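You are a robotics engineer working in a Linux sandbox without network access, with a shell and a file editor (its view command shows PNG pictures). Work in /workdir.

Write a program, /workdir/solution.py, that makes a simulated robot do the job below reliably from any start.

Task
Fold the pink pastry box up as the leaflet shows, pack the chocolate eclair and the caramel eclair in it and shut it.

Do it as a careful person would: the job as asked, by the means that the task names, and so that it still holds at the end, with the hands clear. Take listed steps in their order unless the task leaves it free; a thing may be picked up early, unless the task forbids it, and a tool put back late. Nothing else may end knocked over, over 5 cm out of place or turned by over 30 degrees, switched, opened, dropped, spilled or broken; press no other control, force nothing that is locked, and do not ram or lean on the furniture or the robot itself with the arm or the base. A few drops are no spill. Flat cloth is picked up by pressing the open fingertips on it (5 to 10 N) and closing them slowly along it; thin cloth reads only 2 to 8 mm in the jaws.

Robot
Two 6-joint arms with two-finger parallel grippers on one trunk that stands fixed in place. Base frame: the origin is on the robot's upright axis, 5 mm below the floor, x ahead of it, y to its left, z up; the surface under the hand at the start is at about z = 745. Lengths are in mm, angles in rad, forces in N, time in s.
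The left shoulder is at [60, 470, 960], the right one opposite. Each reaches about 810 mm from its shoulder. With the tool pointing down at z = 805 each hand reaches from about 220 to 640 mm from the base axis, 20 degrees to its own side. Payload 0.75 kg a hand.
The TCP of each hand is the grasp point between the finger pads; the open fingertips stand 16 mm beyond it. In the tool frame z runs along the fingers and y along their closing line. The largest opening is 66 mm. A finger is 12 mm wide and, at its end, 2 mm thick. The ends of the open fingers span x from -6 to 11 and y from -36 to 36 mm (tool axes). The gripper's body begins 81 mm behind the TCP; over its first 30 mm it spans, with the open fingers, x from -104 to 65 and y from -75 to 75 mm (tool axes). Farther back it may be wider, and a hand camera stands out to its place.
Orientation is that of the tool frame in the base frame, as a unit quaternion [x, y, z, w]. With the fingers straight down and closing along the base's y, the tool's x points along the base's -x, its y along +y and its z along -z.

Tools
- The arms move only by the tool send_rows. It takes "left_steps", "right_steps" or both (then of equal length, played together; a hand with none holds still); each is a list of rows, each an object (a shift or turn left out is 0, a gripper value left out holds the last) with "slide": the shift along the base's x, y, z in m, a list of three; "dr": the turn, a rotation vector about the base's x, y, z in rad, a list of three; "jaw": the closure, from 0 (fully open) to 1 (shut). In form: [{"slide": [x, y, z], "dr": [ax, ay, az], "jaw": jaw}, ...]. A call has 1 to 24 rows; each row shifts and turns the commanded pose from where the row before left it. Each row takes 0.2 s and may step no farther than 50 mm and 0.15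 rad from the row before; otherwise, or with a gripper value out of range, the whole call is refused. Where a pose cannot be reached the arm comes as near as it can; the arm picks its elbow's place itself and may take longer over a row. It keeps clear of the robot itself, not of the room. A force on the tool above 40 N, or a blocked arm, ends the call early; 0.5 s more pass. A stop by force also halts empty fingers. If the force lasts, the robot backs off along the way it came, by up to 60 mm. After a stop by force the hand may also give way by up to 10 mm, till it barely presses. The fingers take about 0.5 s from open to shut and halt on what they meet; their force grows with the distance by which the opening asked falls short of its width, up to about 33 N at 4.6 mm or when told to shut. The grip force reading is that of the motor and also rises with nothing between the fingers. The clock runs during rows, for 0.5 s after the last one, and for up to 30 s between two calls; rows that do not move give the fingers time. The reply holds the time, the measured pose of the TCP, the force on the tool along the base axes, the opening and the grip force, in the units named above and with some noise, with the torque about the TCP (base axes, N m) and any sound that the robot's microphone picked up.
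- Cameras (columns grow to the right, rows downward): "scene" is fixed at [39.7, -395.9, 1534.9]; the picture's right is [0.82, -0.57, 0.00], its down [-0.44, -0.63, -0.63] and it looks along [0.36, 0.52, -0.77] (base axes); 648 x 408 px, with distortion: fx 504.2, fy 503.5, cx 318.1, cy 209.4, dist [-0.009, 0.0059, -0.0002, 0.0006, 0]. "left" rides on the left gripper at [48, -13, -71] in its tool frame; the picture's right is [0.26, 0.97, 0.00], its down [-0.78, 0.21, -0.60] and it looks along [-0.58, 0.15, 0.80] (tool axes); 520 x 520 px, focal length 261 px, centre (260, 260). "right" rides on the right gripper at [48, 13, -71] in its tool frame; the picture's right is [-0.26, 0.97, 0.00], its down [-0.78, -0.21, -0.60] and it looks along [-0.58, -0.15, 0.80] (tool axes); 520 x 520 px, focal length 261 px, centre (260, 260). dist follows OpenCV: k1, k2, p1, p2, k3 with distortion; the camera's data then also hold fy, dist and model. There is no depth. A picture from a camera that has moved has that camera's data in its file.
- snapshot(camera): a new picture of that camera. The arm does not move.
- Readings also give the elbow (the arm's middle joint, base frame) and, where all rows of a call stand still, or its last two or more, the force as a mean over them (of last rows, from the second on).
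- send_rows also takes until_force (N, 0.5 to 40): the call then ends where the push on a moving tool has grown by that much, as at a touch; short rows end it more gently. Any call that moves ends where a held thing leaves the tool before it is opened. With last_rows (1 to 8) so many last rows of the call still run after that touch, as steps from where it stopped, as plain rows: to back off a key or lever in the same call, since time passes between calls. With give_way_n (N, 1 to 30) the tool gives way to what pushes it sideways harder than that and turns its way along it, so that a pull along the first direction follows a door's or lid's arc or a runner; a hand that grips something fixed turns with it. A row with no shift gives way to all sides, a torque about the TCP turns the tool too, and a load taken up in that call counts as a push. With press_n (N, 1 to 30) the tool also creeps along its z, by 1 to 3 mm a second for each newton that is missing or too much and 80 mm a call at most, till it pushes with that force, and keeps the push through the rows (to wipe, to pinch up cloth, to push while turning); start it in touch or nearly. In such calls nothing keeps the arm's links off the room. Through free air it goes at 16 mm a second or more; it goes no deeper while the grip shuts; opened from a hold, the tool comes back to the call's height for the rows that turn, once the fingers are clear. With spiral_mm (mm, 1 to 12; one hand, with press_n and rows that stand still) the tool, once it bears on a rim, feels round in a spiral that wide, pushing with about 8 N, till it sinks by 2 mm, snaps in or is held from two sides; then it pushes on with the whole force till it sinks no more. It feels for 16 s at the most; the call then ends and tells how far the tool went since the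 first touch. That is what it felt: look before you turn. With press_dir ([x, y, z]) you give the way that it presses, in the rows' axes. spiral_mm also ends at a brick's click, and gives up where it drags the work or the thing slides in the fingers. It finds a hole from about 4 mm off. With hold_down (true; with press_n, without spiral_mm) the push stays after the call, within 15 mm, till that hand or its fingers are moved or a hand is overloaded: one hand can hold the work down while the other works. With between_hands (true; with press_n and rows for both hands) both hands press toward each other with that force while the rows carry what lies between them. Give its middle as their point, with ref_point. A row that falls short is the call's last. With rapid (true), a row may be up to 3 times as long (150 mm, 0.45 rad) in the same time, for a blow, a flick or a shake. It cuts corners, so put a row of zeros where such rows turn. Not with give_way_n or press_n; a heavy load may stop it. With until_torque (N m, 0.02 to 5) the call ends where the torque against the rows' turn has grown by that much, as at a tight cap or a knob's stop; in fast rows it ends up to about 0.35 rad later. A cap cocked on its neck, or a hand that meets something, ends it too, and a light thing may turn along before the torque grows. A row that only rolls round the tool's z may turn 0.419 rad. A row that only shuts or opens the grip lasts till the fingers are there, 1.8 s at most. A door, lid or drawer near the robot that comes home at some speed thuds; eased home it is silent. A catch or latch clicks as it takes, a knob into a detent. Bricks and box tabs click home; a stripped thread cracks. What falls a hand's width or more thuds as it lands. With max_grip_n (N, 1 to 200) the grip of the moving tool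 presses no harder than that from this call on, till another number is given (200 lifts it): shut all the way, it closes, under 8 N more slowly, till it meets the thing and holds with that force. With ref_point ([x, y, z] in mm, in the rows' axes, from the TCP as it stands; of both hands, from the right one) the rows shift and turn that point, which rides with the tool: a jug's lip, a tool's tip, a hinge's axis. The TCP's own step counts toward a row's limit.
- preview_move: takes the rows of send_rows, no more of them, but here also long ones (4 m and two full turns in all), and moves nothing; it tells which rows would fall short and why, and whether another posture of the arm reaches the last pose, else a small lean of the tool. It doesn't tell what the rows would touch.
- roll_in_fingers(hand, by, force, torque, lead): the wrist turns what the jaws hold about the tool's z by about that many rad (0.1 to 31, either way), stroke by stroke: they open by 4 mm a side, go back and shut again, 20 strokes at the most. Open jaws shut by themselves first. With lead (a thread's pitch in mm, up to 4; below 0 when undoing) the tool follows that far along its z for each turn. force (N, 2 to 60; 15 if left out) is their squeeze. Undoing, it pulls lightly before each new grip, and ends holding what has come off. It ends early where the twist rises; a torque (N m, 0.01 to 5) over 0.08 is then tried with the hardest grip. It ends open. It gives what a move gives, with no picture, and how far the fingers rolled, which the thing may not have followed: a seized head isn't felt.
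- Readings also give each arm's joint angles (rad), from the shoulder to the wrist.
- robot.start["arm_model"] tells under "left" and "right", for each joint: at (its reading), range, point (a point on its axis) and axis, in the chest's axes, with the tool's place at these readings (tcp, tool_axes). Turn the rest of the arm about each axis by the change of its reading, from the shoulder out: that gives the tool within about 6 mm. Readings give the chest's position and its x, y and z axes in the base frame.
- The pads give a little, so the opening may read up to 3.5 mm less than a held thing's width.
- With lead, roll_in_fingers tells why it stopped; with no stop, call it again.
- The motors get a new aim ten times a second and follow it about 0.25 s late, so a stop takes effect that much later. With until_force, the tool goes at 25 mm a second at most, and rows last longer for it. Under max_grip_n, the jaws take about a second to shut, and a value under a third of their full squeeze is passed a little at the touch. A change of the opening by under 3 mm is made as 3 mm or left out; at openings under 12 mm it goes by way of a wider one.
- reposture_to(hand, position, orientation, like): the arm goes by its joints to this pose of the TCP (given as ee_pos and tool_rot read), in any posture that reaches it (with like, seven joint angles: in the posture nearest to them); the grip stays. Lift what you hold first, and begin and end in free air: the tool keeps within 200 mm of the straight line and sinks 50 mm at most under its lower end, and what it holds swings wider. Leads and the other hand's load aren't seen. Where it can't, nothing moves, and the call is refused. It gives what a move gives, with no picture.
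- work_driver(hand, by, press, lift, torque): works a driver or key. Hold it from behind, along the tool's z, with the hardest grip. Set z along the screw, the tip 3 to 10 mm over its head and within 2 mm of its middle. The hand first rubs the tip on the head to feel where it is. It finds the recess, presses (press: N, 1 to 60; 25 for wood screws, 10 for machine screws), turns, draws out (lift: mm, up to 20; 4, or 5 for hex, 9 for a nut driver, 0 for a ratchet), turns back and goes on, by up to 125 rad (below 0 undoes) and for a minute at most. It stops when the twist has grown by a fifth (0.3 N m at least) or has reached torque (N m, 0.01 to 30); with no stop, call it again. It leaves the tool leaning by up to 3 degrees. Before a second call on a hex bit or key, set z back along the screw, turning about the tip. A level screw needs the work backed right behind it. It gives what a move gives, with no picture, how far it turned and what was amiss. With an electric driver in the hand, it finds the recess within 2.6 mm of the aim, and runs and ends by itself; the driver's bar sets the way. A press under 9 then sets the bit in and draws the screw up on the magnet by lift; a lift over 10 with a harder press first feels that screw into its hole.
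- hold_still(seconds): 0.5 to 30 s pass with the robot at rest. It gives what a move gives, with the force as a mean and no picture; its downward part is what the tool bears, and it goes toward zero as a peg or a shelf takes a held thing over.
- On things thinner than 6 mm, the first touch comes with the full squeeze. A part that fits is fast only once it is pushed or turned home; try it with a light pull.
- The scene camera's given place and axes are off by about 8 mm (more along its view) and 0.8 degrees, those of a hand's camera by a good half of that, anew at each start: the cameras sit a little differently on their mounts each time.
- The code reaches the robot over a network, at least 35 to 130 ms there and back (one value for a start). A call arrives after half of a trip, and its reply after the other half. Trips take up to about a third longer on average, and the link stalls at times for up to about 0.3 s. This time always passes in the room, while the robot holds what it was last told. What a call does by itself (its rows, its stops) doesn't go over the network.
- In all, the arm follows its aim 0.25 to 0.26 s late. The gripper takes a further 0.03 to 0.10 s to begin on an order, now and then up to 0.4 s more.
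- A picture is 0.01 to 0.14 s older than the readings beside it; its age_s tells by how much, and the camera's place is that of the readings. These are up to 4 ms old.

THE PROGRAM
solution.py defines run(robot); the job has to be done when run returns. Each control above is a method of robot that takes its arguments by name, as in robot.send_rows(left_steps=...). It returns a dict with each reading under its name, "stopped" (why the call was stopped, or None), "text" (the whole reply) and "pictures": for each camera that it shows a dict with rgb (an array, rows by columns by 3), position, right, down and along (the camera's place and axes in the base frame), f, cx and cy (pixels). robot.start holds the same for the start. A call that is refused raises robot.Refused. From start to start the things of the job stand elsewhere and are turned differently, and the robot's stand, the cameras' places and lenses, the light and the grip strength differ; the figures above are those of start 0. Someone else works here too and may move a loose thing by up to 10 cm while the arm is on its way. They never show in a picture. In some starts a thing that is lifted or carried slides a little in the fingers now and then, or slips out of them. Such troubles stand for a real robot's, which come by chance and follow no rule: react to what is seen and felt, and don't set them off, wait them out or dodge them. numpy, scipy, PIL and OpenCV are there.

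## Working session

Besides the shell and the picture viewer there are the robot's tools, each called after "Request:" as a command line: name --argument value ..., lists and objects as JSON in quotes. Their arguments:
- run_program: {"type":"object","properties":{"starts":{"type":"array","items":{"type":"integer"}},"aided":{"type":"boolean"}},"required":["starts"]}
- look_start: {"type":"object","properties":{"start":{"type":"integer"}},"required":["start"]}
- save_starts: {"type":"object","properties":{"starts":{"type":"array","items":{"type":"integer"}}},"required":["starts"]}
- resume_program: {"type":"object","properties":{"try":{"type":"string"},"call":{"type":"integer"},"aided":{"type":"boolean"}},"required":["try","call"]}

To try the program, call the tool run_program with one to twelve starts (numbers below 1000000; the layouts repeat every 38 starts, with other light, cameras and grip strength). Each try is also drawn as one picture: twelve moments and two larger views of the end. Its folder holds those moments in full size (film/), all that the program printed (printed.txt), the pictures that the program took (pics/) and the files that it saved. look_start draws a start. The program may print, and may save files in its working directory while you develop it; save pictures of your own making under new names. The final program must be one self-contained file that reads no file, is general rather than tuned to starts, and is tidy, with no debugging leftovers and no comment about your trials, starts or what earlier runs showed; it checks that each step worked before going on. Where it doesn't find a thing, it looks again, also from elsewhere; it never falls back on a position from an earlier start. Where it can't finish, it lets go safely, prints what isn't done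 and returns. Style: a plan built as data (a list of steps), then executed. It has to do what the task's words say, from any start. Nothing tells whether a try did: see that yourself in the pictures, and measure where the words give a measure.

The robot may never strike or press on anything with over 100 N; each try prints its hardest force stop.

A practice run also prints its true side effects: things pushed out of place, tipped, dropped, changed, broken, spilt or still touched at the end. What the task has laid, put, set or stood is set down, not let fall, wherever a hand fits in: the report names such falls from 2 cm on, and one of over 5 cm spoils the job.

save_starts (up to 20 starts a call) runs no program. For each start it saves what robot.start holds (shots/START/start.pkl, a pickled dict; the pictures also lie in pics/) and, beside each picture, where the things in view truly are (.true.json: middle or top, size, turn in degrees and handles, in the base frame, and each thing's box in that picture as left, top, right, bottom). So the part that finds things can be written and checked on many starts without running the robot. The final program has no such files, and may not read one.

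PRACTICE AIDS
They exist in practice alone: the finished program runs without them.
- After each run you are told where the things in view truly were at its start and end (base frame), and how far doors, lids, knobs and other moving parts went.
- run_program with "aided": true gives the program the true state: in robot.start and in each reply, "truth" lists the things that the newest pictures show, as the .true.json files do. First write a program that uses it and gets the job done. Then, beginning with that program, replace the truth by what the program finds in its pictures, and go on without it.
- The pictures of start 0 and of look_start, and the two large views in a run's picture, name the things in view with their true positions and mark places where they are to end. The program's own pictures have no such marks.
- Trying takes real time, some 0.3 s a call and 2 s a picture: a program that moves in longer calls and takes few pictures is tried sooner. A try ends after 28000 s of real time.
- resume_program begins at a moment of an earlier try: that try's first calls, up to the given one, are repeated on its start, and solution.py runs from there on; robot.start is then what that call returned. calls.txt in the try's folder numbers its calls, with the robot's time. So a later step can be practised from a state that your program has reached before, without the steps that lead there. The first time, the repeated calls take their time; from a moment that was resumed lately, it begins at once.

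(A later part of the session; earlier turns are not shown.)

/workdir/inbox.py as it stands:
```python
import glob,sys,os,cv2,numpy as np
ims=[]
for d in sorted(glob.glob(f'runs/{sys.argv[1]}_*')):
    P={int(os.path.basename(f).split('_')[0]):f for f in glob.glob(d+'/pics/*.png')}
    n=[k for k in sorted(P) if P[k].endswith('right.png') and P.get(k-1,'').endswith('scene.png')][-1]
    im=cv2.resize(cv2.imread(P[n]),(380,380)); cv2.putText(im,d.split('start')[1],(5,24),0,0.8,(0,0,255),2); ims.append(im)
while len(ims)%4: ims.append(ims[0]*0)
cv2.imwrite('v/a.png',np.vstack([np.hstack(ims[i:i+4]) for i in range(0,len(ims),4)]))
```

Request:
run_program --starts '[264,265,266,267,268,269,270,271,272,273,274,275]'

```text
start 264: the program ran to its end; ended at 1000 s after 514 calls; force stops 0; side effects: none; picture: runs/087_start264/film.png
truly, at the start (base frame, mm): pink pastry box middle [356.0, 6.0, 732.0], turned -98.0 degrees; chocolate eclair middle [464.0, -342.0, 747.0], turned 168.0 degrees; pink pastry box inside top [360.0, 5.0, 734.0], turned -98.0 degrees; caramel eclair middle [477.0, -267.0, 747.0], turned 172.0 degrees; white eclair tray middle [471.0, -304.0, 735.0], turned 80.0 degrees; pink pastry box right inner wall middle [333.0, -164.0, 732.0], turned to -0.0 degrees (shut 90.0, open 0.0); pink pastry box front wall middle [278.0, 16.0, 732.0], turned to 0.0 degrees (shut 90.0, open 0.0); pink pastry box left front ear middle [293.0, 118.0, 732.0], turned to -0.0 degrees (shut 90.0, open 0.0); pink pastry box left outer wall middle [371.0, 116.0, 732.0], turned to -0.0 degrees (shut 90.0, open 0.0); pink pastry box right wall top middle [337.0, -135.0, 732.0], turned to -0.0 degrees (shut 90.0, open 0.0); pink pastry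 box right back ear middle [420.0, -106.0, 732.0], turned to 0.0 degrees (shut 90.0, open 0.0); pink pastry box left wall top middle [375.0, 147.0, 732.0], turned to -0.0 degrees (shut 90.0, open 0.0); pink pastry box right lid wing middle [500.0, -106.0, 732.0], turned to 0.0 degrees (shut 90.0, open 0.0); pink pastry box right front ear middle [266.0, -85.0, 732.0], turned to -0.0 degrees (shut 90.0, open 0.0); pink pastry box left inner wall middle [379.0, 176.0, 732.0], turned to -0.0 degrees (shut 90.0, open 0.0); pink pastry box right outer wall middle [341.0, -104.0, 732.0], turned to -0.0 degrees (shut 90.0, open 0.0)
truly, at the end (base frame, mm): pink pastry box right wall top middle [384.0, -90.0, 787.0], turned to 90.6 degrees (shut 90.0, open 0.0); pink pastry box right outer wall middle [384.0, -94.0, 760.0], turned to 89.5 degrees (shut 90.0, open 0.0); pink pastry box right lid wing middle [385.0, -80.0, 765.0], turned to 95.0 degrees (shut 90.0, open 0.0); pink pastry box right inner wall middle [384.0, -86.0, 760.0], turned to 88.7 degrees (shut 90.0, open 0.0); pink pastry box lid middle [386.0, -10.0, 785.0], turned to 91.5 degrees (shut 90.0, open 0.0); pink pastry box left wall top middle [387.0, 70.0, 787.0], turned to 90.3 degrees (shut 90.0, open 0.0); pink pastry box front wall middle [334.0, -9.0, 759.0], turned to 89.3 degrees (shut 90.0, open 0.0); pink pastry box tuck flap middle [337.0, -9.0, 759.0], turned to 88.1 degrees (shut 90.0, open 0.0); white eclair tray middle [471.0, -304.0, 735.0], turned 80.0 degrees; pink pastry box left outer wall middle [387.0, 74.0, 760.0], turned to 89.5 degrees (shut 90.0, open 0.0); pink pastry box left inner wall middle [387.0, 66.0, 760.0], turned to 88.9 degrees (shut 90.0, open 0.0); pink pastry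 box left lid wing middle [388.0, 61.0, 765.0], turned to 93.2 degrees (shut 90.0, open 0.0); pink pastry box back wall middle [437.0, -11.0, 760.0], turned to 91.2 degrees (shut 90.0, open 0.0)
truly, parts that move: pink pastry box right inner wall turns from 90 (shut) to 0 (open) degrees: -0 at the start, -0 to 108.9 on the way, 88.7 at the end; pink pastry box front wall turns from 90 (shut) to 0 (open) degrees: 0 at the start, 0 to 89.9 on the way, 89.3 at the end; pink pastry box left front ear turns from 90 (shut) to 0 (open) degrees: -0 at the start, -0 to 159.2 on the way, 89.4 at the end; pink pastry box left outer wall turns from 90 (shut) to 0 (open) degrees: -0 at the start, -0 to 90.5 on the way, 89.5 at the end; pink pastry box right wall top turns from 90 (shut) to 0 (open) degrees: -0 at the start, -0.1 to 98.4 on the way, 90.6 at the end; pink pastry box right back ear turns from 90 (shut) to 0 (open) degrees: 0 at the start, -51.8 to 159.4 on the way, 89.4 at the end; pink pastry box left wall top turns from 90 (shut) to 0 (open) degrees: -0 at the start, -0.1 to 98.1 on the way, 90.3 at the end; pink pastry box right lid wing turns from 90 (shut) to 0 (open) degrees: 0 at the start, 0 to 172 on the way, 95 at the end

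start 265: the program ran to its end; ended at 1030 s after 541 calls; force stops 0; side effects: none; picture: runs/087_start265/film.png
truly, at the start (base frame, mm): pink pastry box middle [422.0, 175.0, 741.0], turned -86.0 degrees; chocolate eclair middle [550.0, -98.0, 756.0], turned 154.0 degrees; pink pastry box inside top [426.0, 175.0, 742.0], turned -86.0 degrees; caramel eclair middle [580.0, -29.0, 756.0], turned 158.0 degrees; small cake middle [439.0, -863.0, 774.0], turned -88.0 degrees; cake pillar middle [605.0, -752.0, 804.0], turned -88.0 degrees; cake pillar middle [607.0, -802.0, 804.0], turned -88.0 degrees; pink pastry box left front ear middle [337.0, 271.0, 741.0], turned to -0.0 degrees (shut 90.0, open 0.0); pink pastry box left outer wall middle [414.0, 285.0, 741.0], turned to -0.0 degrees (shut 90.0, open 0.0); pink pastry box front wall middle [344.0, 169.0, 741.0], turned to 0.0 degrees (shut 90.0, open 0.0); pink pastry box left wall top middle [412.0, 316.0, 741.0], turned to -0.0 degrees (shut 90.0, open 0.0); cake pillar middle [609.0, -852.0, 804.0], turned -88.0 degrees; pink pastry box left inner wall middle [409.0, 346.0, 741.0], turned to -0.0 degrees (shut 90.0, open 0.0); pillar block middle [608.0, -827.0, 759.0], turned -88.0 degrees; pink pastry box left back ear middle [492.0, 282.0, 741.0], turned to 0.0 degrees (shut 90.0, open 0.0); pink pastry box back wall middle [501.0, 181.0, 741.0], turned to -0.0 degrees (shut 90.0, open 0.0)
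truly, at the end (base frame, mm): pink pastry box right wall top middle [390.0, -86.0, 796.0], turned to 90.2 degrees (shut 90.0, open 0.0); pink pastry box right outer wall middle [390.0, -89.0, 768.0], turned to 89.5 degrees (shut 90.0, open 0.0); pink pastry box right lid wing middle [391.0, -77.0, 773.0], turned to 92.0 degrees (shut 90.0, open 0.0); pink pastry box right inner wall middle [390.0, -82.0, 769.0], turned to 89.1 degrees (shut 90.0, open 0.0); pink pastry box lid middle [392.0, -6.0, 793.0], turned to 91.5 degrees (shut 90.0, open 0.0); pink pastry box left wall top middle [393.0, 75.0, 796.0], turned to 90.5 degrees (shut 90.0, open 0.0); pink pastry box front wall middle [340.0, -5.0, 768.0], turned to 89.3 degrees (shut 90.0, open 0.0); pink pastry box tuck flap middle [343.0, -5.0, 767.0], turned to 88.0 degrees (shut 90.0, open 0.0); pink pastry box left outer wall middle [393.0, 78.0, 768.0], turned to 89.5 degrees (shut 90.0, open 0.0); pink pastry box left inner wall middle [393.0, 71.0, 769.0], turned to 88.8 degrees (shut 90.0, open 0.0); pink pastry box left lid wing middle [393.0, 65.0, 774.0], turned to 93.9 degrees (shut 90.0, open 0.0); pink pastry box back wall middle [442.0, -6.0, 768.0], turned to 91.2 degrees (shut 90.0, open 0.0); white eclair tray middle [566.0, -67.0, 743.0], turned 66.0 degrees
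truly, parts that move: pink pastry box left front ear turns from 90 (shut) to 0 (open) degrees: -0 at the start, -0 to 158.9 on the way, 89.4 at the end; pink pastry box left outer wall turns from 90 (shut) to 0 (open) degrees: -0 at the start, -0 to 90.5 on the way, 89.5 at the end; pink pastry box front wall turns from 90 (shut) to 0 (open) degrees: 0 at the start, 0 to 90.1 on the way, 89.3 at the end; pink pastry box left wall top turns from 90 (shut) to 0 (open) degrees: -0 at the start, -0 to 98.1 on the way, 90.5 at the end; pink pastry box left inner wall turns from 90 (shut) to 0 (open) degrees: -0 at the start, -0 to 108.1 on the way, 88.8 at the end; pink pastry box left back ear turns from 90 (shut) to 0 (open) degrees: 0 at the start, -38.6 to 149.5 on the way, 89.4 at the end; pink pastry box back wall turns from 90 (shut) to 0 (open) degrees: -0 at the start, -0 to 151.2 on the way, 91.2 at the end; pink pastry box right front ear turns from 90 (shut) to 0 (open) degrees: -0 at the start, -11.2 to 153.3 on the way, 89.4 at the end

start 266: the program ran to its end; ended at 1006 s after 539 calls; force stops 0; side effects: none; picture: runs/087_start266/film.png
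truly, at the start (base frame, mm): pink pastry box middle [343.0, 103.0, 749.0], turned -110.0 degrees; chocolate eclair middle [477.0, -175.0, 764.0], turned -70.0 degrees; pink pastry box inside top [347.0, 102.0, 751.0], turned -110.0 degrees; caramel eclair middle [407.0, -204.0, 764.0], turned -66.0 degrees; white eclair tray middle [442.0, -190.0, 752.0], turned -158.0 degrees; pink pastry box back wall middle [418.0, 76.0, 749.0], turned to -0.0 degrees (shut 90.0, open 0.0); pink pastry box front wall middle [269.0, 130.0, 749.0], turned to 0.0 degrees (shut 90.0, open 0.0); pink pastry box right outer wall middle [306.0, -1.0, 749.0], turned to -0.0 degrees (shut 90.0, open 0.0); pink pastry box left outer wall middle [381.0, 208.0, 749.0], turned to -0.0 degrees (shut 90.0, open 0.0); pink pastry box right back ear middle [382.0, -19.0, 749.0], turned to 0.0 degrees (shut 90.0, open 0.0); pink pastry box right front ear middle [236.0, 33.0, 749.0], turned to -0.0 degrees (shut 90.0, open 0.0); pink pastry box left back ear middle [451.0, 173.0, 749.0], turned to 0.0 degrees (shut 90.0, open 0.0); pink pastry box left front ear middle [305.0, 226.0, 749.0], turned to -0.0 degrees (shut 90.0, open 0.0); pink pastry box right wall top middle [295.0, -30.0, 749.0], turned to -0.0 degrees (shut 90.0, open 0.0); pink pastry box left wall top middle [392.0, 237.0, 749.0], turned to -0.0 degrees (shut 90.0, open 0.0); pink pastry box lid middle [491.0, 50.0, 749.0], turned to -0.0 degrees (shut 90.0, open 0.0)
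truly, at the end (base frame, mm): pink pastry box right wall top middle [384.0, -61.0, 804.0], turned to 90.9 degrees (shut 90.0, open 0.0); pink pastry box right outer wall middle [383.0, -64.0, 777.0], turned to 89.5 degrees (shut 90.0, open 0.0); pink pastry box right lid wing middle [385.0, -51.0, 782.0], turned to 94.3 degrees (shut 90.0, open 0.0); pink pastry box right inner wall middle [384.0, -57.0, 777.0], turned to 88.4 degrees (shut 90.0, open 0.0); pink pastry box left wall top middle [398.0, 99.0, 804.0], turned to 90.0 degrees (shut 90.0, open 0.0); white eclair tray middle [453.0, -208.0, 752.0], turned -158.0 degrees; pink pastry box left outer wall middle [399.0, 102.0, 777.0], turned to 89.5 degrees (shut 90.0, open 0.0); pink pastry box left inner wall middle [398.0, 95.0, 777.0], turned to 89.2 degrees (shut 90.0, open 0.0); pink pastry box left lid wing middle [398.0, 90.0, 782.0], turned to 92.6 degrees (shut 90.0, open 0.0); pink pastry box lid middle [391.0, 19.0, 802.0], turned to 91.5 degrees (shut 90.0, open 0.0); pink pastry box front wall middle [339.0, 24.0, 776.0], turned to 89.3 degrees (shut 90.0, open 0.0); pink pastry box tuck flap middle [342.0, 23.0, 775.0], turned to 88.0 degrees (shut 90.0, open 0.0); pink pastry box back wall middle [442.0, 14.0, 777.0], turned to 91.2 degrees (shut 90.0, open 0.0)
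truly, parts that move: pink pastry box back wall turns from 90 (shut) to 0 (open) degrees: -0 at the start, -0 to 149.6 on the way, 91.2 at the end; pink pastry box front wall turns from 90 (shut) to 0 (open) degrees: 0 at the start, 0 to 90 on the way, 89.3 at the end; pink pastry box right outer wall turns from 90 (shut) to 0 (open) degrees: -0 at the start, -0 to 90.5 on the way, 89.5 at the end; pink pastry box left outer wall turns from 90 (shut) to 0 (open) degrees: -0 at the start, -0 to 90.5 on the way, 89.5 at the end; pink pastry box right back ear turns from 90 (shut) to 0 (open) degrees: 0 at the start, -32.7 to 151.4 on the way, 89.4 at the end; pink pastry box right front ear turns from 90 (shut) to 0 (open) degrees: -0 at the start, -9.6 to 160.5 on the way, 89.4 at the end; pink pastry box left back ear turns from 90 (shut) to 0 (open) degrees: 0 at the start, -32.7 to 146.8 on the way, 89.4 at the end; pink pastry box left front ear turns from 90 (shut) to 0 (open) degrees: -0 at the start, -0 to 154.1 on the way, 89.4 at the end

start 267: the program ran to its end; ended at 1141 s after 574 calls; force stops 0; side effects: none; picture: runs/087_start267/film.png
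truly, at the start (base frame, mm): pink pastry box middle [320.0, -138.0, 751.0], turned -74.0 degrees; chocolate eclair middle [296.0, -383.0, 767.0], turned -68.0 degrees; pink pastry box inside top [323.0, -137.0, 753.0], turned -74.0 degrees; caramel eclair middle [227.0, -414.0, 767.0], turned -64.0 degrees; pink pastry box left outer wall middle [289.0, -32.0, 751.0], turned to -0.0 degrees (shut 90.0, open 0.0); pink pastry box left wall top middle [280.0, -2.0, 751.0], turned to -0.0 degrees (shut 90.0, open 0.0); pink pastry box left inner wall middle [272.0, 27.0, 751.0], turned to -0.0 degrees (shut 90.0, open 0.0); pink pastry box left back ear middle [366.0, -19.0, 751.0], turned to 0.0 degrees (shut 90.0, open 0.0); pink pastry box left front ear middle [217.0, -62.0, 751.0], turned to -0.0 degrees (shut 90.0, open 0.0); pink pastry box back wall middle [396.0, -117.0, 751.0], turned to -0.0 degrees (shut 90.0, open 0.0); pink pastry box front wall middle [244.0, -160.0, 751.0], turned to 0.0 degrees (shut 90.0, open 0.0); pink pastry box left lid wing middle [445.0, -7.0, 751.0], turned to 0.0 degrees (shut 90.0, open 0.0); pink pastry box lid middle [470.0, -95.0, 751.0], turned to -0.0 degrees (shut 90.0, open 0.0); white eclair tray middle [261.0, -399.0, 754.0], turned -156.0 degrees; pink pastry box right inner wall middle [367.0, -304.0, 751.0], turned to -0.0 degrees (shut 90.0, open 0.0); pink pastry box right outer wall middle [350.0, -245.0, 751.0], turned to -0.0 degrees (shut 90.0, open 0.0)
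truly, at the end (base frame, mm): pink pastry box right wall top middle [383.0, -86.0, 807.0], turned to 90.3 degrees (shut 90.0, open 0.0); pink pastry box right outer wall middle [383.0, -90.0, 779.0], turned to 89.5 degrees (shut 90.0, open 0.0); pink pastry box right lid wing middle [384.0, -77.0, 784.0], turned to 94.1 degrees (shut 90.0, open 0.0); pink pastry box right inner wall middle [383.0, -83.0, 780.0], turned to 89.0 degrees (shut 90.0, open 0.0); pink pastry box lid middle [386.0, -6.0, 804.0], turned to 91.5 degrees (shut 90.0, open 0.0); pink pastry box left wall top middle [388.0, 74.0, 806.0], turned to 90.7 degrees (shut 90.0, open 0.0); pink pastry box front wall middle [333.0, -5.0, 779.0], turned to 89.3 degrees (shut 90.0, open 0.0); pink pastry box tuck flap middle [336.0, -5.0, 778.0], turned to 88.0 degrees (shut 90.0, open 0.0); pink pastry box left outer wall middle [388.0, 77.0, 779.0], turned to 89.5 degrees (shut 90.0, open 0.0); white eclair tray middle [264.0, -401.0, 754.0], turned -156.0 degrees; pink pastry box left inner wall middle [387.0, 70.0, 780.0], turned to 88.6 degrees (shut 90.0, open 0.0); pink pastry box left lid wing middle [388.0, 64.0, 784.0], turned to 94.9 degrees (shut 90.0, open 0.0); pink pastry box back wall middle [436.0, -8.0, 779.0], turned to 91.2 degrees (shut 90.0, open 0.0); leaflet middle [725.0, -114.0, 883.0], turned -97.0 degrees
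truly, parts that move: pink pastry box left outer wall turns from 90 (shut) to 0 (open) degrees: -0 at the start, -0 to 90.6 on the way, 89.5 at the end; pink pastry box left wall top turns from 90 (shut) to 0 (open) degrees: -0 at the start, -0 to 94.2 on the way, 90.7 at the end; pink pastry box left inner wall turns from 90 (shut) to 0 (open) degrees: -0 at the start, -0 to 109.9 on the way, 88.6 at the end; pink pastry box left back ear turns from 90 (shut) to 0 (open) degrees: 0 at the start, -31.2 to 145.1 on the way, 89.4 at the end; pink pastry box left front ear turns from 90 (shut) to 0 (open) degrees: -0 at the start, -0 to 160.7 on the way, 89.4 at the end; pink pastry box back wall turns from 90 (shut) to 0 (open) degrees: -0 at the start, -0 to 149.2 on the way, 91.2 at the end; pink pastry box front wall turns from 90 (shut) to 0 (open) degrees: 0 at the start, 0 to 90.1 on the way, 89.3 at the end; pink pastry box left lid wing turns from 90 (shut) to 0 (open) degrees: 0 at the start, -12.5 to 172 on the way, 94.9 at the end

start 268: the program ran to its end; ended at 1299 s after 624 calls; force stops 0; side effects: none; picture: runs/087_start268/film.png
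truly, at the start (base frame, mm): pink pastry box middle [500.0, 240.0, 742.0], turned 51.0 degrees; chocolate eclair middle [527.0, -102.0, 757.0], turned 46.0 degrees; pink pastry box inside top [497.0, 243.0, 743.0], turned 51.0 degrees; caramel eclair middle [584.0, -152.0, 757.0], turned 50.0 degrees; pink pastry box left lid wing middle [321.0, 268.0, 742.0], turned to 0.0 degrees (shut 90.0, open 0.0); pink pastry box left back ear middle [376.0, 210.0, 742.0], turned to 0.0 degrees (shut 90.0, open 0.0); pink pastry box lid middle [379.0, 339.0, 742.0], turned to -0.0 degrees (shut 90.0, open 0.0); pink pastry box back wall middle [439.0, 290.0, 742.0], turned to -0.0 degrees (shut 90.0, open 0.0); pink pastry box left outer wall middle [430.0, 154.0, 742.0], turned to -0.0 degrees (shut 90.0, open 0.0); pink pastry box left wall top middle [411.0, 130.0, 742.0], turned to -0.0 degrees (shut 90.0, open 0.0); pink pastry box tuck flap middle [322.0, 386.0, 742.0], turned to -0.0 degrees (shut 90.0, open 0.0); pink pastry box left inner wall middle [392.0, 107.0, 742.0], turned to -0.0 degrees (shut 90.0, open 0.0); small cake middle [560.0, -812.0, 775.0], turned -80.0 degrees; pink pastry box right lid wing middle [437.0, 411.0, 742.0], turned to 0.0 degrees (shut 90.0, open 0.0); pink pastry box right back ear middle [505.0, 368.0, 742.0], turned to 0.0 degrees (shut 90.0, open 0.0); pink pastry box left front ear middle [496.0, 112.0, 742.0], turned to -0.0 degrees (shut 90.0, open 0.0)
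truly, at the end (base frame, mm): pink pastry box right wall top middle [381.0, -88.0, 797.0], turned to 90.5 degrees (shut 90.0, open 0.0); pink pastry box right outer wall middle [381.0, -91.0, 770.0], turned to 89.5 degrees (shut 90.0, open 0.0); pink pastry box right lid wing middle [382.0, -78.0, 775.0], turned to 94.5 degrees (shut 90.0, open 0.0); pink pastry box right inner wall middle [381.0, -84.0, 770.0], turned to 88.8 degrees (shut 90.0, open 0.0); pink pastry box lid middle [382.0, -7.0, 795.0], turned to 91.5 degrees (shut 90.0, open 0.0); pink pastry box left wall top middle [383.0, 73.0, 797.0], turned to 89.8 degrees (shut 90.0, open 0.0); pink pastry box front wall middle [330.0, -7.0, 769.0], turned to 89.3 degrees (shut 90.0, open 0.0); pink pastry box tuck flap middle [333.0, -7.0, 768.0], turned to 88.0 degrees (shut 90.0, open 0.0); pink pastry box left outer wall middle [383.0, 76.0, 770.0], turned to 89.5 degrees (shut 90.0, open 0.0); pink pastry box left inner wall middle [383.0, 69.0, 770.0], turned to 89.5 degrees (shut 90.0, open 0.0); pink pastry box left lid wing middle [384.0, 63.0, 775.0], turned to 94.5 degrees (shut 90.0, open 0.0); pink pastry box back wall middle [433.0, -8.0, 770.0], turned to 91.2 degrees (shut 90.0, open 0.0); white eclair tray middle [557.0, -127.0, 744.0], turned -41.0 degrees
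truly, parts that move: pink pastry box left lid wing turns from 90 (shut) to 0 (open) degrees: 0 at the start, -11.2 to 172 on the way, 94.5 at the end; pink pastry box left back ear turns from 90 (shut) to 0 (open) degrees: 0 at the start, -34.1 to 148.9 on the way, 89.4 at the end; pink pastry box lid turns from 90 (shut) to 0 (open) degrees: -0 at the start, -49.6 to 91.5 on the way, 91.5 at the end; pink pastry box back wall turns from 90 (shut) to 0 (open) degrees: -0 at the start, -0 to 150 on the way, 91.2 at the end; pink pastry box left outer wall turns from 90 (shut) to 0 (open) degrees: -0 at the start, -0 to 90.6 on the way, 89.5 at the end; pink pastry box left wall top turns from 90 (shut) to 0 (open) degrees: -0 at the start, -0.1 to 97.5 on the way, 89.8 at the end; pink pastry box tuck flap turns from 90 (shut) to 0 (open) degrees: -0 at the start, -1.4 to 116.3 on the way, 88 at the end; pink pastry box left inner wall turns from 90 (shut) to 0 (open) degrees: -0 at the start, -0 to 109.4 on the way, 89.5 at the end

start 269: the program ran to its end; ended at 1062 s after 553 calls; force stops 0; side effects: none; picture: runs/087_start269/film.png
truly, at the start (base frame, mm): pink pastry box middle [273.0, 233.0, 745.0], turned -72.0 degrees; chocolate eclair middle [525.0, -82.0, 760.0], turned -160.0 degrees; pink pastry box inside top [277.0, 234.0, 746.0], turned -72.0 degrees; caramel eclair middle [496.0, -11.0, 760.0], turned -156.0 degrees; pink pastry box left lid wing middle [395.0, 368.0, 745.0], turned to 0.0 degrees (shut 90.0, open 0.0); pink pastry box left back ear middle [316.0, 354.0, 745.0], turned to 0.0 degrees (shut 90.0, open 0.0); pink pastry box lid middle [422.0, 281.0, 745.0], turned to -0.0 degrees (shut 90.0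, open 0.0); pink pastry box tuck flap middle [492.0, 303.0, 745.0], turned to -0.0 degrees (shut 90.0, open 0.0); pink pastry box back wall middle [349.0, 257.0, 745.0], turned to -0.0 degrees (shut 90.0, open 0.0); pink pastry box left wall top middle [230.0, 368.0, 745.0], turned to -0.0 degrees (shut 90.0, open 0.0); pink pastry box left outer wall middle [239.0, 338.0, 745.0], turned to -0.0 degrees (shut 90.0, open 0.0); pink pastry box left inner wall middle [221.0, 396.0, 745.0], turned to -0.0 degrees (shut 90.0, open 0.0); small cake middle [532.0, -825.0, 778.0], turned -79.0 degrees; pink pastry box right lid wing middle [451.0, 194.0, 745.0], turned to 0.0 degrees (shut 90.0, open 0.0); pink pastry box left front ear middle [168.0, 306.0, 745.0], turned to -0.0 degrees (shut 90.0, open 0.0); pink pastry box right back ear middle [379.0, 159.0, 745.0], turned to 0.0 degrees (shut 90.0, open 0.0)
truly, at the end (base frame, mm): pink pastry box left wall top middle [376.0, 199.0, 800.0], turned to 88.4 degrees (shut 90.0, open 0.0); pink pastry box left outer wall middle [376.0, 203.0, 772.0], turned to 89.5 degrees (shut 90.0, open 0.0); pink pastry box left lid wing middle [377.0, 189.0, 778.0], turned to 94.9 degrees (shut 90.0, open 0.0); pink pastry box left inner wall middle [376.0, 195.0, 773.0], turned to 90.9 degrees (shut 90.0, open 0.0); pink pastry box lid middle [376.0, 119.0, 797.0], turned to 91.5 degrees (shut 90.0, open 0.0); pink pastry box front wall middle [324.0, 119.0, 772.0], turned to 89.3 degrees (shut 90.0, open 0.0); pink pastry box tuck flap middle [327.0, 119.0, 771.0], turned to 88.1 degrees (shut 90.0, open 0.0); pink pastry box back wall middle [427.0, 119.0, 772.0], turned to 91.1 degrees (shut 90.0, open 0.0); pink pastry box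 right wall top middle [376.0, 39.0, 800.0], turned to 89.3 degrees (shut 90.0, open 0.0); pink pastry box right outer wall middle [376.0, 36.0, 772.0], turned to 89.5 degrees (shut 90.0, open 0.0); pink pastry box right inner wall middle [376.0, 43.0, 773.0], turned to 90.0 degrees (shut 90.0, open 0.0); white eclair tray middle [506.0, -45.0, 747.0], turned 112.0 degrees; leaflet middle [736.0, 295.0, 876.0], turned -76.0 degrees
truly, parts that move: pink pastry box left lid wing turns from 90 (shut) to 0 (open) degrees: 0 at the start, -11.2 to 172 on the way, 94.9 at the end; pink pastry box left back ear turns from 90 (shut) to 0 (open) degrees: 0 at the start, -40.5 to 148.9 on the way, 89.4 at the end; pink pastry box lid turns from 90 (shut) to 0 (open) degrees: -0 at the start, -50.1 to 91.5 on the way, 91.5 at the end; pink pastry box tuck flap turns from 90 (shut) to 0 (open) degrees: -0 at the start, -0 to 116.9 on the way, 88.1 at the end; pink pastry box back wall turns from 90 (shut) to 0 (open) degrees: -0 at the start, -0 to 151.7 on the way, 91.1 at the end; pink pastry box left wall top turns from 90 (shut) to 0 (open) degrees: -0 at the start, -0 to 98.1 on the way, 88.4 at the end; pink pastry box left outer wall turns from 90 (shut) to 0 (open) degrees: -0 at the start, -0 to 90.5 on the way, 89.5 at the end; pink pastry box left inner wall turns from 90 (shut) to 0 (open) degrees: -0 at the start, -0 to 108.9 on the way, 90.9 at the end

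start 270: the program ran to its end; ended at 974 s after 516 calls; force stops 0; side effects: none; picture: runs/087_start270/film.png
truly, at the start (base frame, mm): pink pastry box middle [327.0, -14.0, 733.0], turned -89.0 degrees; chocolate eclair middle [484.0, -293.0, 748.0], turned -145.0 degrees; pink pastry box inside top [331.0, -14.0, 735.0], turned -89.0 degrees; caramel eclair middle [437.0, -232.0, 748.0], turned -141.0 degrees; pink pastry box left outer wall middle [325.0, 97.0, 733.0], turned to -0.0 degrees (shut 90.0, open 0.0); pink pastry box back wall middle [406.0, -13.0, 733.0], turned to -0.0 degrees (shut 90.0, open 0.0); pink pastry box left back ear middle [403.0, 90.0, 733.0], turned to 0.0 degrees (shut 90.0, open 0.0); pink pastry box left wall top middle [325.0, 128.0, 733.0], turned to -0.0 degrees (shut 90.0, open 0.0); pink pastry box front wall middle [248.0, -15.0, 733.0], turned to 0.0 degrees (shut 90.0, open 0.0); pink pastry box left front ear middle [248.0, 88.0, 733.0], turned to -0.0 degrees (shut 90.0, open 0.0); pink pastry box left inner wall middle [325.0, 158.0, 733.0], turned to -0.0 degrees (shut 90.0, open 0.0); pink pastry box lid middle [483.0, -12.0, 733.0], turned to -0.0 degrees (shut 90.0, open 0.0); pink pastry box left lid wing middle [483.0, 80.0, 733.0], turned to 0.0 degrees (shut 90.0, open 0.0); pink pastry box right back ear middle [406.0, -115.0, 733.0], turned to 0.0 degrees (shut 90.0, open 0.0); pink pastry box right outer wall middle [328.0, -125.0, 733.0], turned to -0.0 degrees (shut 90.0, open 0.0); pink pastry box right front ear middle [250.0, -117.0, 733.0], turned to -0.0 degrees (shut 90.0, open 0.0)
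truly, at the end (base frame, mm): pink pastry box right wall top middle [381.0, -81.0, 788.0], turned to 89.6 degrees (shut 90.0, open 0.0); pink pastry box right outer wall middle [381.0, -84.0, 761.0], turned to 89.5 degrees (shut 90.0, open 0.0); pink pastry box right lid wing middle [382.0, -72.0, 766.0], turned to 93.1 degrees (shut 90.0, open 0.0); pink pastry box right inner wall middle [381.0, -77.0, 761.0], turned to 89.6 degrees (shut 90.0, open 0.0); pink pastry box left wall top middle [382.0, 79.0, 788.0], turned to 89.4 degrees (shut 90.0, open 0.0); pink pastry box lid middle [382.0, -1.0, 786.0], turned to 91.5 degrees (shut 90.0, open 0.0); white eclair tray middle [460.0, -262.0, 736.0], turned 127.0 degrees; pink pastry box front wall middle [330.0, -1.0, 760.0], turned to 89.3 degrees (shut 90.0, open 0.0); pink pastry box tuck flap middle [333.0, -1.0, 759.0], turned to 88.0 degrees (shut 90.0, open 0.0); pink pastry box left outer wall middle [382.0, 83.0, 761.0], turned to 89.5 degrees (shut 90.0, open 0.0); pink pastry box left inner wall middle [382.0, 76.0, 761.0], turned to 89.8 degrees (shut 90.0, open 0.0); pink pastry box left lid wing middle [382.0, 69.0, 766.0], turned to 95.4 degrees (shut 90.0, open 0.0); pink pastry box back wall middle [432.0, -1.0, 761.0], turned to 91.2 degrees (shut 90.0, open 0.0)
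truly, parts that move: pink pastry box left outer wall turns from 90 (shut) to 0 (open) degrees: -0 at the start, -0 to 90.5 on the way, 89.5 at the end; pink pastry box back wall turns from 90 (shut) to 0 (open) degrees: -0 at the start, -0 to 151 on the way, 91.2 at the end; pink pastry box left back ear turns from 90 (shut) to 0 (open) degrees: 0 at the start, -37.9 to 148.7 on the way, 89.4 at the end; pink pastry box left wall top turns from 90 (shut) to 0 (open) degrees: -0 at the start, -0 to 97.2 on the way, 89.4 at the end; pink pastry box front wall turns from 90 (shut) to 0 (open) degrees: 0 at the start, 0 to 89.9 on the way, 89.3 at the end; pink pastry box left front ear turns from 90 (shut) to 0 (open) degrees: -0 at the start, -0 to 156.6 on the way, 89.4 at the end; pink pastry box left inner wall turns from 90 (shut) to 0 (open) degrees: -0 at the start, -0 to 109.3 on the way, 89.8 at the end; pink pastry box lid turns from 90 (shut) to 0 (open) degrees: -0 at the start, -49.3 to 91.5 on the way, 91.5 at the end

start 271: the program ran to its end; ended at 992 s after 524 calls; force stops 0; side effects: none; picture: runs/087_start271/film.png
truly, at the start (base frame, mm): pink pastry box middle [339.0, 80.0, 742.0], turned -56.0 degrees; chocolate eclair middle [392.0, -373.0, 758.0], turned 120.0 degrees; pink pastry box inside top [343.0, 82.0, 744.0], turned -56.0 degrees; caramel eclair middle [456.0, -332.0, 757.0], turned 124.0 degrees; pink pastry box right outer wall middle [401.0, -12.0, 742.0], turned to -0.0 degrees (shut 90.0, open 0.0); pink pastry box front wall middle [274.0, 37.0, 742.0], turned to 0.0 degrees (shut 90.0, open 0.0); pink pastry box right front ear middle [332.0, -48.0, 742.0], turned to -0.0 degrees (shut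 90.0, open 0.0); pink pastry box back wall middle [405.0, 124.0, 742.0], turned to -0.0 degrees (shut 90.0, open 0.0); pink pastry box right wall top middle [418.0, -38.0, 742.0], turned to -0.0 degrees (shut 90.0, open 0.0); pink pastry box right back ear middle [461.0, 38.0, 742.0], turned to 0.0 degrees (shut 90.0, open 0.0); pink pastry box right inner wall middle [435.0, -63.0, 742.0], turned to -0.0 degrees (shut 90.0, open 0.0); pink pastry box left outer wall middle [278.0, 173.0, 742.0], turned to -0.0 degrees (shut 90.0, open 0.0); pink pastry box left front ear middle [218.0, 122.0, 742.0], turned to -0.0 degrees (shut 90.0, open 0.0); pink pastry box left back ear middle [347.0, 208.0, 742.0], turned to 0.0 degrees (shut 90.0, open 0.0); pink pastry box lid middle [470.0, 167.0, 742.0], turned to -0.0 degrees (shut 90.0, open 0.0); pink pastry box right lid wing middle [521.0, 91.0, 742.0], turned to 0.0 degrees (shut 90.0, open 0.0)
truly, at the end (base frame, mm): pink pastry box right wall top middle [381.0, -88.0, 797.0], turned to 89.9 degrees (shut 90.0, open 0.0); pink pastry box right outer wall middle [381.0, -91.0, 770.0], turned to 89.5 degrees (shut 90.0, open 0.0); pink pastry box right lid wing middle [382.0, -78.0, 775.0], turned to 94.5 degrees (shut 90.0, open 0.0); pink pastry box right inner wall middle [381.0, -84.0, 771.0], turned to 89.3 degrees (shut 90.0, open 0.0); pink pastry box lid middle [385.0, -7.0, 795.0], turned to 91.5 degrees (shut 90.0, open 0.0); pink pastry box left wall top middle [387.0, 73.0, 797.0], turned to 89.9 degrees (shut 90.0, open 0.0); white eclair tray middle [424.0, -352.0, 745.0], turned 32.0 degrees; pink pastry box front wall middle [332.0, -5.0, 769.0], turned to 89.3 degrees (shut 90.0, open 0.0);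 pink pastry box tuck flap middle [335.0, -6.0, 769.0], turned to 88.0 degrees (shut 90.0, open 0.0); pink pastry box left outer wall middle [387.0, 76.0, 770.0], turned to 89.5 degrees (shut 90.0, open 0.0); pink pastry box left inner wall middle [387.0, 69.0, 771.0], turned to 89.3 degrees (shut 90.0, open 0.0); pink pastry box left lid wing middle [388.0, 63.0, 775.0], turned to 93.9 degrees (shut 90.0, open 0.0); pink pastry box back wall middle [435.0, -9.0, 770.0], turned to 91.2 degrees (shut 90.0, open 0.0)
truly, parts that move: pink pastry box right outer wall turns from 90 (shut) to 0 (open) degrees: -0 at the start, -0 to 90.5 on the way, 89.5 at the end; pink pastry box front wall turns from 90 (shut) to 0 (open) degrees: 0 at the start, 0 to 89.9 on the way, 89.3 at the end; pink pastry box right front ear turns from 90 (shut) to 0 (open) degrees: -0 at the start, -5.7 to 158.9 on the way, 89.4 at the end; pink pastry box back wall turns from 90 (shut) to 0 (open) degrees: -0 at the start, -0 to 152.3 on the way, 91.2 at the end; pink pastry box right wall top turns from 90 (shut) to 0 (open) degrees: -0 at the start, -0 to 90 on the way, 89.9 at the end; pink pastry box right back ear turns from 90 (shut) to 0 (open) degrees: 0 at the start, -42.7 to 152.4 on the way, 89.4 at the end; pink pastry box right inner wall turns from 90 (shut) to 0 (open) degrees: -0 at the start, -0 to 109.2 on the way, 89.3 at the end; pink pastry box left outer wall turns from 90 (shut) to 0 (open) degrees: -0 at the start, -0 to 90.5 on the way, 89.5 at the end

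start 272: the program ran to its end; ended at 1008 s after 521 calls; force stops 0; side effects: none; picture: runs/087_start272/film.png
truly, at the start (base frame, mm): pink pastry box middle [287.0, 50.0, 748.0], turned -61.0 degrees; chocolate eclair middle [368.0, -307.0, 763.0], turned -48.0 degrees; pink pastry box inside top [290.0, 52.0, 749.0], turned -61.0 degrees; caramel eclair middle [314.0, -360.0, 763.0], turned -44.0 degrees; white eclair tray middle [341.0, -334.0, 750.0], turned -136.0 degrees; pink pastry box front wall middle [218.0, 12.0, 748.0], turned to 0.0 degrees (shut 90.0, open 0.0); pink pastry box right inner wall middle [371.0, -99.0, 748.0], turned to -0.0 degrees (shut 90.0, open 0.0); pink pastry box back wall middle [356.0, 89.0, 748.0], turned to -0.0 degrees (shut 90.0, open 0.0); pink pastry box right outer wall middle [341.0, -46.0, 748.0], turned to -0.0 degrees (shut 90.0, open 0.0); pink pastry box right front ear middle [269.0, -77.0, 748.0], turned to -0.0 degrees (shut 90.0, open 0.0); pink pastry box left outer wall middle [232.0, 147.0, 748.0], turned to -0.0 degrees (shut 90.0, open 0.0); pink pastry box right back ear middle [405.0, -1.0, 748.0], turned to 0.0 degrees (shut 90.0, open 0.0); pink pastry box right wall top middle [356.0, -73.0, 748.0], turned to -0.0 degrees (shut 90.0, open 0.0); pink pastry box left front ear middle [169.0, 102.0, 748.0], turned to -0.0 degrees (shut 90.0, open 0.0); pink pastry box left back ear middle [304.0, 178.0, 748.0], turned to 0.0 degrees (shut 90.0, open 0.0); pink pastry box left wall top middle [217.0, 174.0, 748.0], turned to -0.0 degrees (shut 90.0, open 0.0)
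truly, at the end (base frame, mm): pink pastry box right wall top middle [383.0, -79.0, 803.0], turned to 90.1 degrees (shut 90.0, open 0.0); pink pastry box right outer wall middle [383.0, -82.0, 775.0], turned to 89.5 degrees (shut 90.0, open 0.0); pink pastry box right lid wing middle [384.0, -69.0, 781.0], turned to 93.3 degrees (shut 90.0, open 0.0); pink pastry box right inner wall middle [383.0, -75.0, 776.0], turned to 89.1 degrees (shut 90.0, open 0.0); white eclair tray middle [341.0, -334.0, 750.0], turned -136.0 degrees; pink pastry box lid middle [385.0, 2.0, 800.0], turned to 91.5 degrees (shut 90.0, open 0.0); pink pastry box left wall top middle [386.0, 82.0, 803.0], turned to 90.6 degrees (shut 90.0, open 0.0); pink pastry box front wall middle [333.0, 3.0, 775.0], turned to 89.3 degrees (shut 90.0, open 0.0); pink pastry box tuck flap middle [336.0, 3.0, 774.0], turned to 88.0 degrees (shut 90.0, open 0.0); pink pastry box left outer wall middle [386.0, 85.0, 775.0], turned to 89.5 degrees (shut 90.0, open 0.0); pink pastry box left inner wall middle [386.0, 78.0, 776.0], turned to 88.6 degrees (shut 90.0, open 0.0); pink pastry box left lid wing middle [387.0, 72.0, 781.0], turned to 94.5 degrees (shut 90.0, open 0.0); pink pastry box back wall middle [435.0, 1.0, 775.0], turned to 91.2 degrees (shut 90.0, open 0.0); leaflet middle [660.0, 124.0, 879.0], turned -80.0 degrees
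truly, parts that move: pink pastry box front wall turns from 90 (shut) to 0 (open) degrees: 0 at the start, 0 to 90.1 on the way, 89.3 at the end; pink pastry box right inner wall turns from 90 (shut) to 0 (open) degrees: -0 at the start, -0 to 108.4 on the way, 89.1 at the end; pink pastry box back wall turns from 90 (shut) to 0 (open) degrees: -0 at the start, -0 to 149.2 on the way, 91.2 at the end; pink pastry box right outer wall turns from 90 (shut) to 0 (open) degrees: -0 at the start, -0 to 90.5 on the way, 89.5 at the end; pink pastry box right front ear turns from 90 (shut) to 0 (open) degrees: -0 at the start, -4.7 to 161.2 on the way, 89.4 at the end; pink pastry box left outer wall turns from 90 (shut) to 0 (open) degrees: -0 at the start, -0 to 90.5 on the way, 89.5 at the end; pink pastry box right back ear turns from 90 (shut) to 0 (open) degrees: 0 at the start, -31.3 to 152 on the way, 89.4 at the end; pink pastry box right wall top turns from 90 (shut) to 0 (open) degrees: -0 at the start, -0 to 98.3 on the way, 90.1 at the end

start 273: the program ran to its end; ended at 969 s after 514 calls; force stops 0; side effects: none; picture: runs/087_start273/film.png
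truly, at the start (base frame, mm): pink pastry box middle [315.0, -3.0, 744.0], turned -94.0 degrees; chocolate eclair middle [449.0, -349.0, 760.0], turned 171.0 degrees; pink pastry box inside top [319.0, -3.0, 746.0], turned -94.0 degrees; caramel eclair middle [458.0, -273.0, 760.0], turned 175.0 degrees; pink pastry box front wall middle [237.0, 3.0, 744.0], turned to 0.0 degrees (shut 90.0, open 0.0); pink pastry box left outer wall middle [324.0, 108.0, 744.0], turned to -0.0 degrees (shut 90.0, open 0.0); pink pastry box left front ear middle [246.0, 105.0, 744.0], turned to -0.0 degrees (shut 90.0, open 0.0); pink pastry box left wall top middle [326.0, 138.0, 744.0], turned to -0.0 degrees (shut 90.0, open 0.0); pink pastry box back wall middle [394.0, -9.0, 744.0], turned to -0.0 degrees (shut 90.0, open 0.0); pink pastry box left back ear middle [400.0, 93.0, 744.0], turned to 0.0 degrees (shut 90.0, open 0.0); pink pastry box left inner wall middle [328.0, 168.0, 744.0], turned to -0.0 degrees (shut 90.0, open 0.0); pink pastry box right front ear middle [231.0, -99.0, 744.0], turned to -0.0 degrees (shut 90.0, open 0.0); pink pastry box right outer wall middle [307.0, -114.0, 744.0], turned to -0.0 degrees (shut 90.0, open 0.0); white eclair tray middle [454.0, -311.0, 747.0], turned 83.0 degrees; pink pastry box right back ear middle [385.0, -111.0, 744.0], turned to 0.0 degrees (shut 90.0, open 0.0); pink pastry box right wall top middle [305.0, -145.0, 744.0], turned to -0.0 degrees (shut 90.0, open 0.0)
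truly, at the end (base frame, mm): pink pastry box right wall top middle [382.0, -89.0, 800.0], turned to 90.1 degrees (shut 90.0, open 0.0); pink pastry box right outer wall middle [382.0, -93.0, 772.0], turned to 89.5 degrees (shut 90.0, open 0.0); pink pastry box right lid wing middle [383.0, -80.0, 777.0], turned to 93.6 degrees (shut 90.0, open 0.0); pink pastry box right inner wall middle [382.0, -86.0, 773.0], turned to 89.2 degrees (shut 90.0, open 0.0); pink pastry box lid middle [384.0, -9.0, 797.0], turned to 91.5 degrees (shut 90.0, open 0.0); pink pastry box left wall top middle [384.0, 71.0, 800.0], turned to 90.1 degrees (shut 90.0, open 0.0); white eclair tray middle [454.0, -311.0, 747.0], turned 83.0 degrees; pink pastry box front wall middle [331.0, -9.0, 772.0], turned to 89.3 degrees (shut 90.0, open 0.0); pink pastry box tuck flap middle [334.0, -9.0, 771.0], turned to 88.0 degrees (shut 90.0, open 0.0); pink pastry box left outer wall middle [384.0, 74.0, 772.0], turned to 89.5 degrees (shut 90.0, open 0.0); pink pastry box left inner wall middle [384.0, 67.0, 773.0], turned to 89.1 degrees (shut 90.0, open 0.0); pink pastry box left lid wing middle [385.0, 61.0, 777.0], turned to 94.6 degrees (shut 90.0, open 0.0); pink pastry box back wall middle [434.0, -10.0, 772.0], turned to 91.2 degrees (shut 90.0, open 0.0)
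truly, parts that move: pink pastry box front wall turns from 90 (shut) to 0 (open) degrees: 0 at the start, 0 to 89.8 on the way, 89.3 at the end; pink pastry box left outer wall turns from 90 (shut) to 0 (open) degrees: -0 at the start, -0 to 90.5 on the way, 89.5 at the end; pink pastry box left front ear turns from 90 (shut) to 0 (open) degrees: -0 at the start, -0 to 157.6 on the way, 89.4 at the end; pink pastry box left wall top turns from 90 (shut) to 0 (open) degrees: -0 at the start, -0 to 97.8 on the way, 90.1 at the end; pink pastry box back wall turns from 90 (shut) to 0 (open) degrees: -0 at the start, -0 to 151.6 on the way, 91.2 at the end; pink pastry box left back ear turns from 90 (shut) to 0 (open) degrees: 0 at the start, -40.1 to 147.9 on the way, 89.4 at the end; pink pastry box left inner wall turns from 90 (shut) to 0 (open) degrees: -0 at the start, -0 to 109.3 on the way, 89.1 at the end; pink pastry box right front ear turns from 90 (shut) to 0 (open) degrees: -0 at the start, -2.4 to 161.8 on the way, 89.4 at the end

start 274: the program ran to its end; ended at 954 s after 505 calls; force stops 0; side effects: none; picture: runs/087_start274/film.png
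truly, at the start (base frame, mm): pink pastry box middle [335.0, 127.0, 744.0], turned -89.0 degrees; chocolate eclair middle [365.0, -299.0, 760.0], turned 164.0 degrees; pink pastry box inside top [339.0, 127.0, 746.0], turned -89.0 degrees; caramel eclair middle [383.0, -226.0, 760.0], turned 168.0 degrees; white eclair tray middle [374.0, -262.0, 747.0], turned 76.0 degrees; pink pastry box right inner wall middle [337.0, -45.0, 744.0], turned to -0.0 degrees (shut 90.0, open 0.0); pink pastry box right outer wall middle [336.0, 16.0, 744.0], turned to -0.0 degrees (shut 90.0, open 0.0); pink pastry box back wall middle [414.0, 128.0, 744.0], turned to -0.0 degrees (shut 90.0, open 0.0); pink pastry box front wall middle [256.0, 126.0, 744.0], turned to 0.0 degrees (shut 90.0, open 0.0); pink pastry box right wall top middle [337.0, -15.0, 744.0], turned to -0.0 degrees (shut 90.0, open 0.0); pink pastry box right back ear middle [414.0, 26.0, 744.0], turned to 0.0 degrees (shut 90.0, open 0.0); pink pastry box right front ear middle [258.0, 24.0, 744.0], turned to -0.0 degrees (shut 90.0, open 0.0); pink pastry box left outer wall middle [333.0, 238.0, 744.0], turned to -0.0 degrees (shut 90.0, open 0.0); pink pastry box left back ear middle [411.0, 231.0, 744.0], turned to 0.0 degrees (shut 90.0, open 0.0); pink pastry box lid middle [491.0, 129.0, 744.0], turned to -0.0 degrees (shut 90.0, open 0.0); pink pastry box left front ear middle [255.0, 228.0, 744.0], turned to -0.0 degrees (shut 90.0, open 0.0)
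truly, at the end (base frame, mm): pink pastry box right wall top middle [383.0, -85.0, 800.0], turned to 90.2 degrees (shut 90.0, open 0.0); white eclair tray middle [374.0, -262.0, 747.0], turned 76.0 degrees; pink pastry box right outer wall middle [383.0, -88.0, 772.0], turned to 89.5 degrees (shut 90.0, open 0.0); pink pastry box right lid wing middle [384.0, -75.0, 777.0], turned to 94.7 degrees (shut 90.0, open 0.0); pink pastry box right inner wall middle [383.0, -81.0, 773.0], turned to 89.1 degrees (shut 90.0, open 0.0); pink pastry box lid middle [384.0, -4.0, 797.0], turned to 91.5 degrees (shut 90.0, open 0.0); pink pastry box left wall top middle [385.0, 76.0, 800.0], turned to 90.4 degrees (shut 90.0, open 0.0); pink pastry box front wall middle [332.0, -4.0, 772.0], turned to 89.3 degrees (shut 90.0, open 0.0); pink pastry box tuck flap middle [335.0, -4.0, 771.0], turned to 88.0 degrees (shut 90.0, open 0.0); pink pastry box left outer wall middle [385.0, 79.0, 772.0], turned to 89.5 degrees (shut 90.0, open 0.0); pink pastry box left inner wall middle [385.0, 72.0, 773.0], turned to 88.8 degrees (shut 90.0, open 0.0); pink pastry box left lid wing middle [386.0, 66.0, 777.0], turned to 95.1 degrees (shut 90.0, open 0.0); pink pastry box back wall middle [435.0, -5.0, 772.0], turned to 91.2 degrees (shut 90.0, open 0.0); leaflet middle [702.0, 174.0, 876.0], turned -95.0 degrees
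truly, parts that move: pink pastry box right inner wall turns from 90 (shut) to 0 (open) degrees: -0 at the start, -0 to 109.4 on the way, 89.1 at the end; pink pastry box right outer wall turns from 90 (shut) to 0 (open) degrees: -0 at the start, -0 to 90.5 on the way, 89.5 at the end; pink pastry box back wall turns from 90 (shut) to 0 (open) degrees: -0 at the start, -0 to 151.1 on the way, 91.2 at the end; pink pastry box front wall turns from 90 (shut) to 0 (open) degrees: 0 at the start, 0 to 89.8 on the way, 89.3 at the end; pink pastry box right wall top turns from 90 (shut) to 0 (open) degrees: -0 at the start, -0 to 98.3 on the way, 90.2 at the end; pink pastry box right back ear turns from 90 (shut) to 0 (open) degrees: 0 at the start, -38.3 to 150.1 on the way, 89.4 at the end; pink pastry box right front ear turns from 90 (shut) to 0 (open) degrees: -0 at the start, -1.5 to 158.8 on the way, 89.4 at the end; pink pastry box left outer wall turns from 90 (shut) to 0 (open) degrees: -0 at the start, -0 to 90.5 on the way, 89.5 at the end

start 275: the program ran to its end; ended at 1094 s after 549 calls; force stops 0; side effects: none; picture: runs/087_start275/film.png
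truly, at the start (base frame, mm): pink pastry box middle [315.0, 76.0, 739.0], turned -109.0 degrees; chocolate eclair middle [531.0, -178.0, 755.0], turned 28.0 degrees; pink pastry box inside top [319.0, 75.0, 741.0], turned -109.0 degrees; caramel eclair middle [569.0, -244.0, 755.0], turned 32.0 degrees; pink pastry box right lid wing middle [434.0, -61.0, 739.0], turned to 0.0 degrees (shut 90.0, open 0.0); pink pastry box right back ear middle [355.0, -46.0, 739.0], turned to 0.0 degrees (shut 90.0, open 0.0); pink pastry box left outer wall middle [351.0, 181.0, 739.0], turned to -0.0 degrees (shut 90.0, open 0.0); pink pastry box right inner wall middle [259.0, -86.0, 739.0], turned to -0.0 degrees (shut 90.0, open 0.0); pink pastry box left front ear middle [275.0, 198.0, 739.0], turned to -0.0 degrees (shut 90.0, open 0.0); pink pastry box left wall top middle [361.0, 211.0, 739.0], turned to -0.0 degrees (shut 90.0, open 0.0); pink pastry box front wall middle [241.0, 102.0, 739.0], turned to 0.0 degrees (shut 90.0, open 0.0); pink pastry box left back ear middle [422.0, 148.0, 739.0], turned to 0.0 degrees (shut 90.0, open 0.0); pink pastry box right wall top middle [269.0, -58.0, 739.0], turned to -0.0 degrees (shut 90.0, open 0.0); pink pastry box back wall middle [390.0, 51.0, 739.0], turned to -0.0 degrees (shut 90.0, open 0.0); pink pastry box left inner wall middle [371.0, 239.0, 739.0], turned to -0.0 degrees (shut 90.0, open 0.0); white eclair tray middle [551.0, -212.0, 742.0], turned -60.0 degrees
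truly, at the end (base frame, mm): pink pastry box right wall top middle [373.0, -85.0, 795.0], turned to 90.4 degrees (shut 90.0, open 0.0); pink pastry box right outer wall middle [373.0, -88.0, 767.0], turned to 89.5 degrees (shut 90.0, open 0.0); pink pastry box right lid wing middle [375.0, -75.0, 772.0], turned to 94.0 degrees (shut 90.0, open 0.0); pink pastry box right inner wall middle [374.0, -81.0, 768.0], turned to 88.9 degrees (shut 90.0, open 0.0); pink pastry box lid middle [377.0, -4.0, 792.0], turned to 91.5 degrees (shut 90.0, open 0.0); pink pastry box left wall top middle [379.0, 76.0, 795.0], turned to 90.3 degrees (shut 90.0, open 0.0); pink pastry box front wall middle [324.0, -3.0, 767.0], turned to 89.3 degrees (shut 90.0, open 0.0); pink pastry box tuck flap middle [327.0, -3.0, 766.0], turned to 88.0 degrees (shut 90.0, open 0.0); pink pastry box left outer wall middle [379.0, 79.0, 767.0], turned to 89.5 degrees (shut 90.0, open 0.0); pink pastry box left inner wall middle [379.0, 72.0, 768.0], turned to 89.0 degrees (shut 90.0, open 0.0); pink pastry box left lid wing middle [380.0, 66.0, 772.0], turned to 94.9 degrees (shut 90.0, open 0.0); pink pastry box back wall middle [427.0, -6.0, 767.0], turned to 91.2 degrees (shut 90.0, open 0.0); white eclair tray middle [552.0, -211.0, 742.0], turned -61.0 degrees; leaflet middle [716.0, 201.0, 871.0], turned -84.0 degrees
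truly, parts that move: pink pastry box right lid wing turns from 90 (shut) to 0 (open) degrees: 0 at the start, 0 to 172 on the way, 94 at the end; pink pastry box right back ear turns from 90 (shut) to 0 (open) degrees: 0 at the start, -40.3 to 158.4 on the way, 89.4 at the end; pink pastry box left outer wall turns from 90 (shut) to 0 (open) degrees: -0 at the start, -0 to 90.6 on the way, 89.5 at the end; pink pastry box right inner wall turns from 90 (shut) to 0 (open) degrees: -0 at the start, -0 to 109.3 on the way, 88.9 at the end; pink pastry box left front ear turns from 90 (shut) to 0 (open) degrees: -0 at the start, -0 to 166.1 on the way, 89.4 at the end; pink pastry box left wall top turns from 90 (shut) to 0 (open) degrees: -0 at the start, -0.1 to 98.2 on the way, 90.3 at the end; pink pastry box front wall turns from 90 (shut) to 0 (open) degrees: 0 at the start, 0 to 90.3 on the way, 89.3 at the end; pink pastry box left back ear turns from 90 (shut) to 0 (open) degrees: 0 at the start, -40.3 to 148.6 on the way, 89.4 at the end
```

```bash
cd /workdir; cat runs/087_*/printed.txt | wc -c; python inbox.py 087; cmp solution.py runs/087_start275/solution.py && echo "solution.py is the tested file"
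```

```text
0
solution.py is the tested file
```

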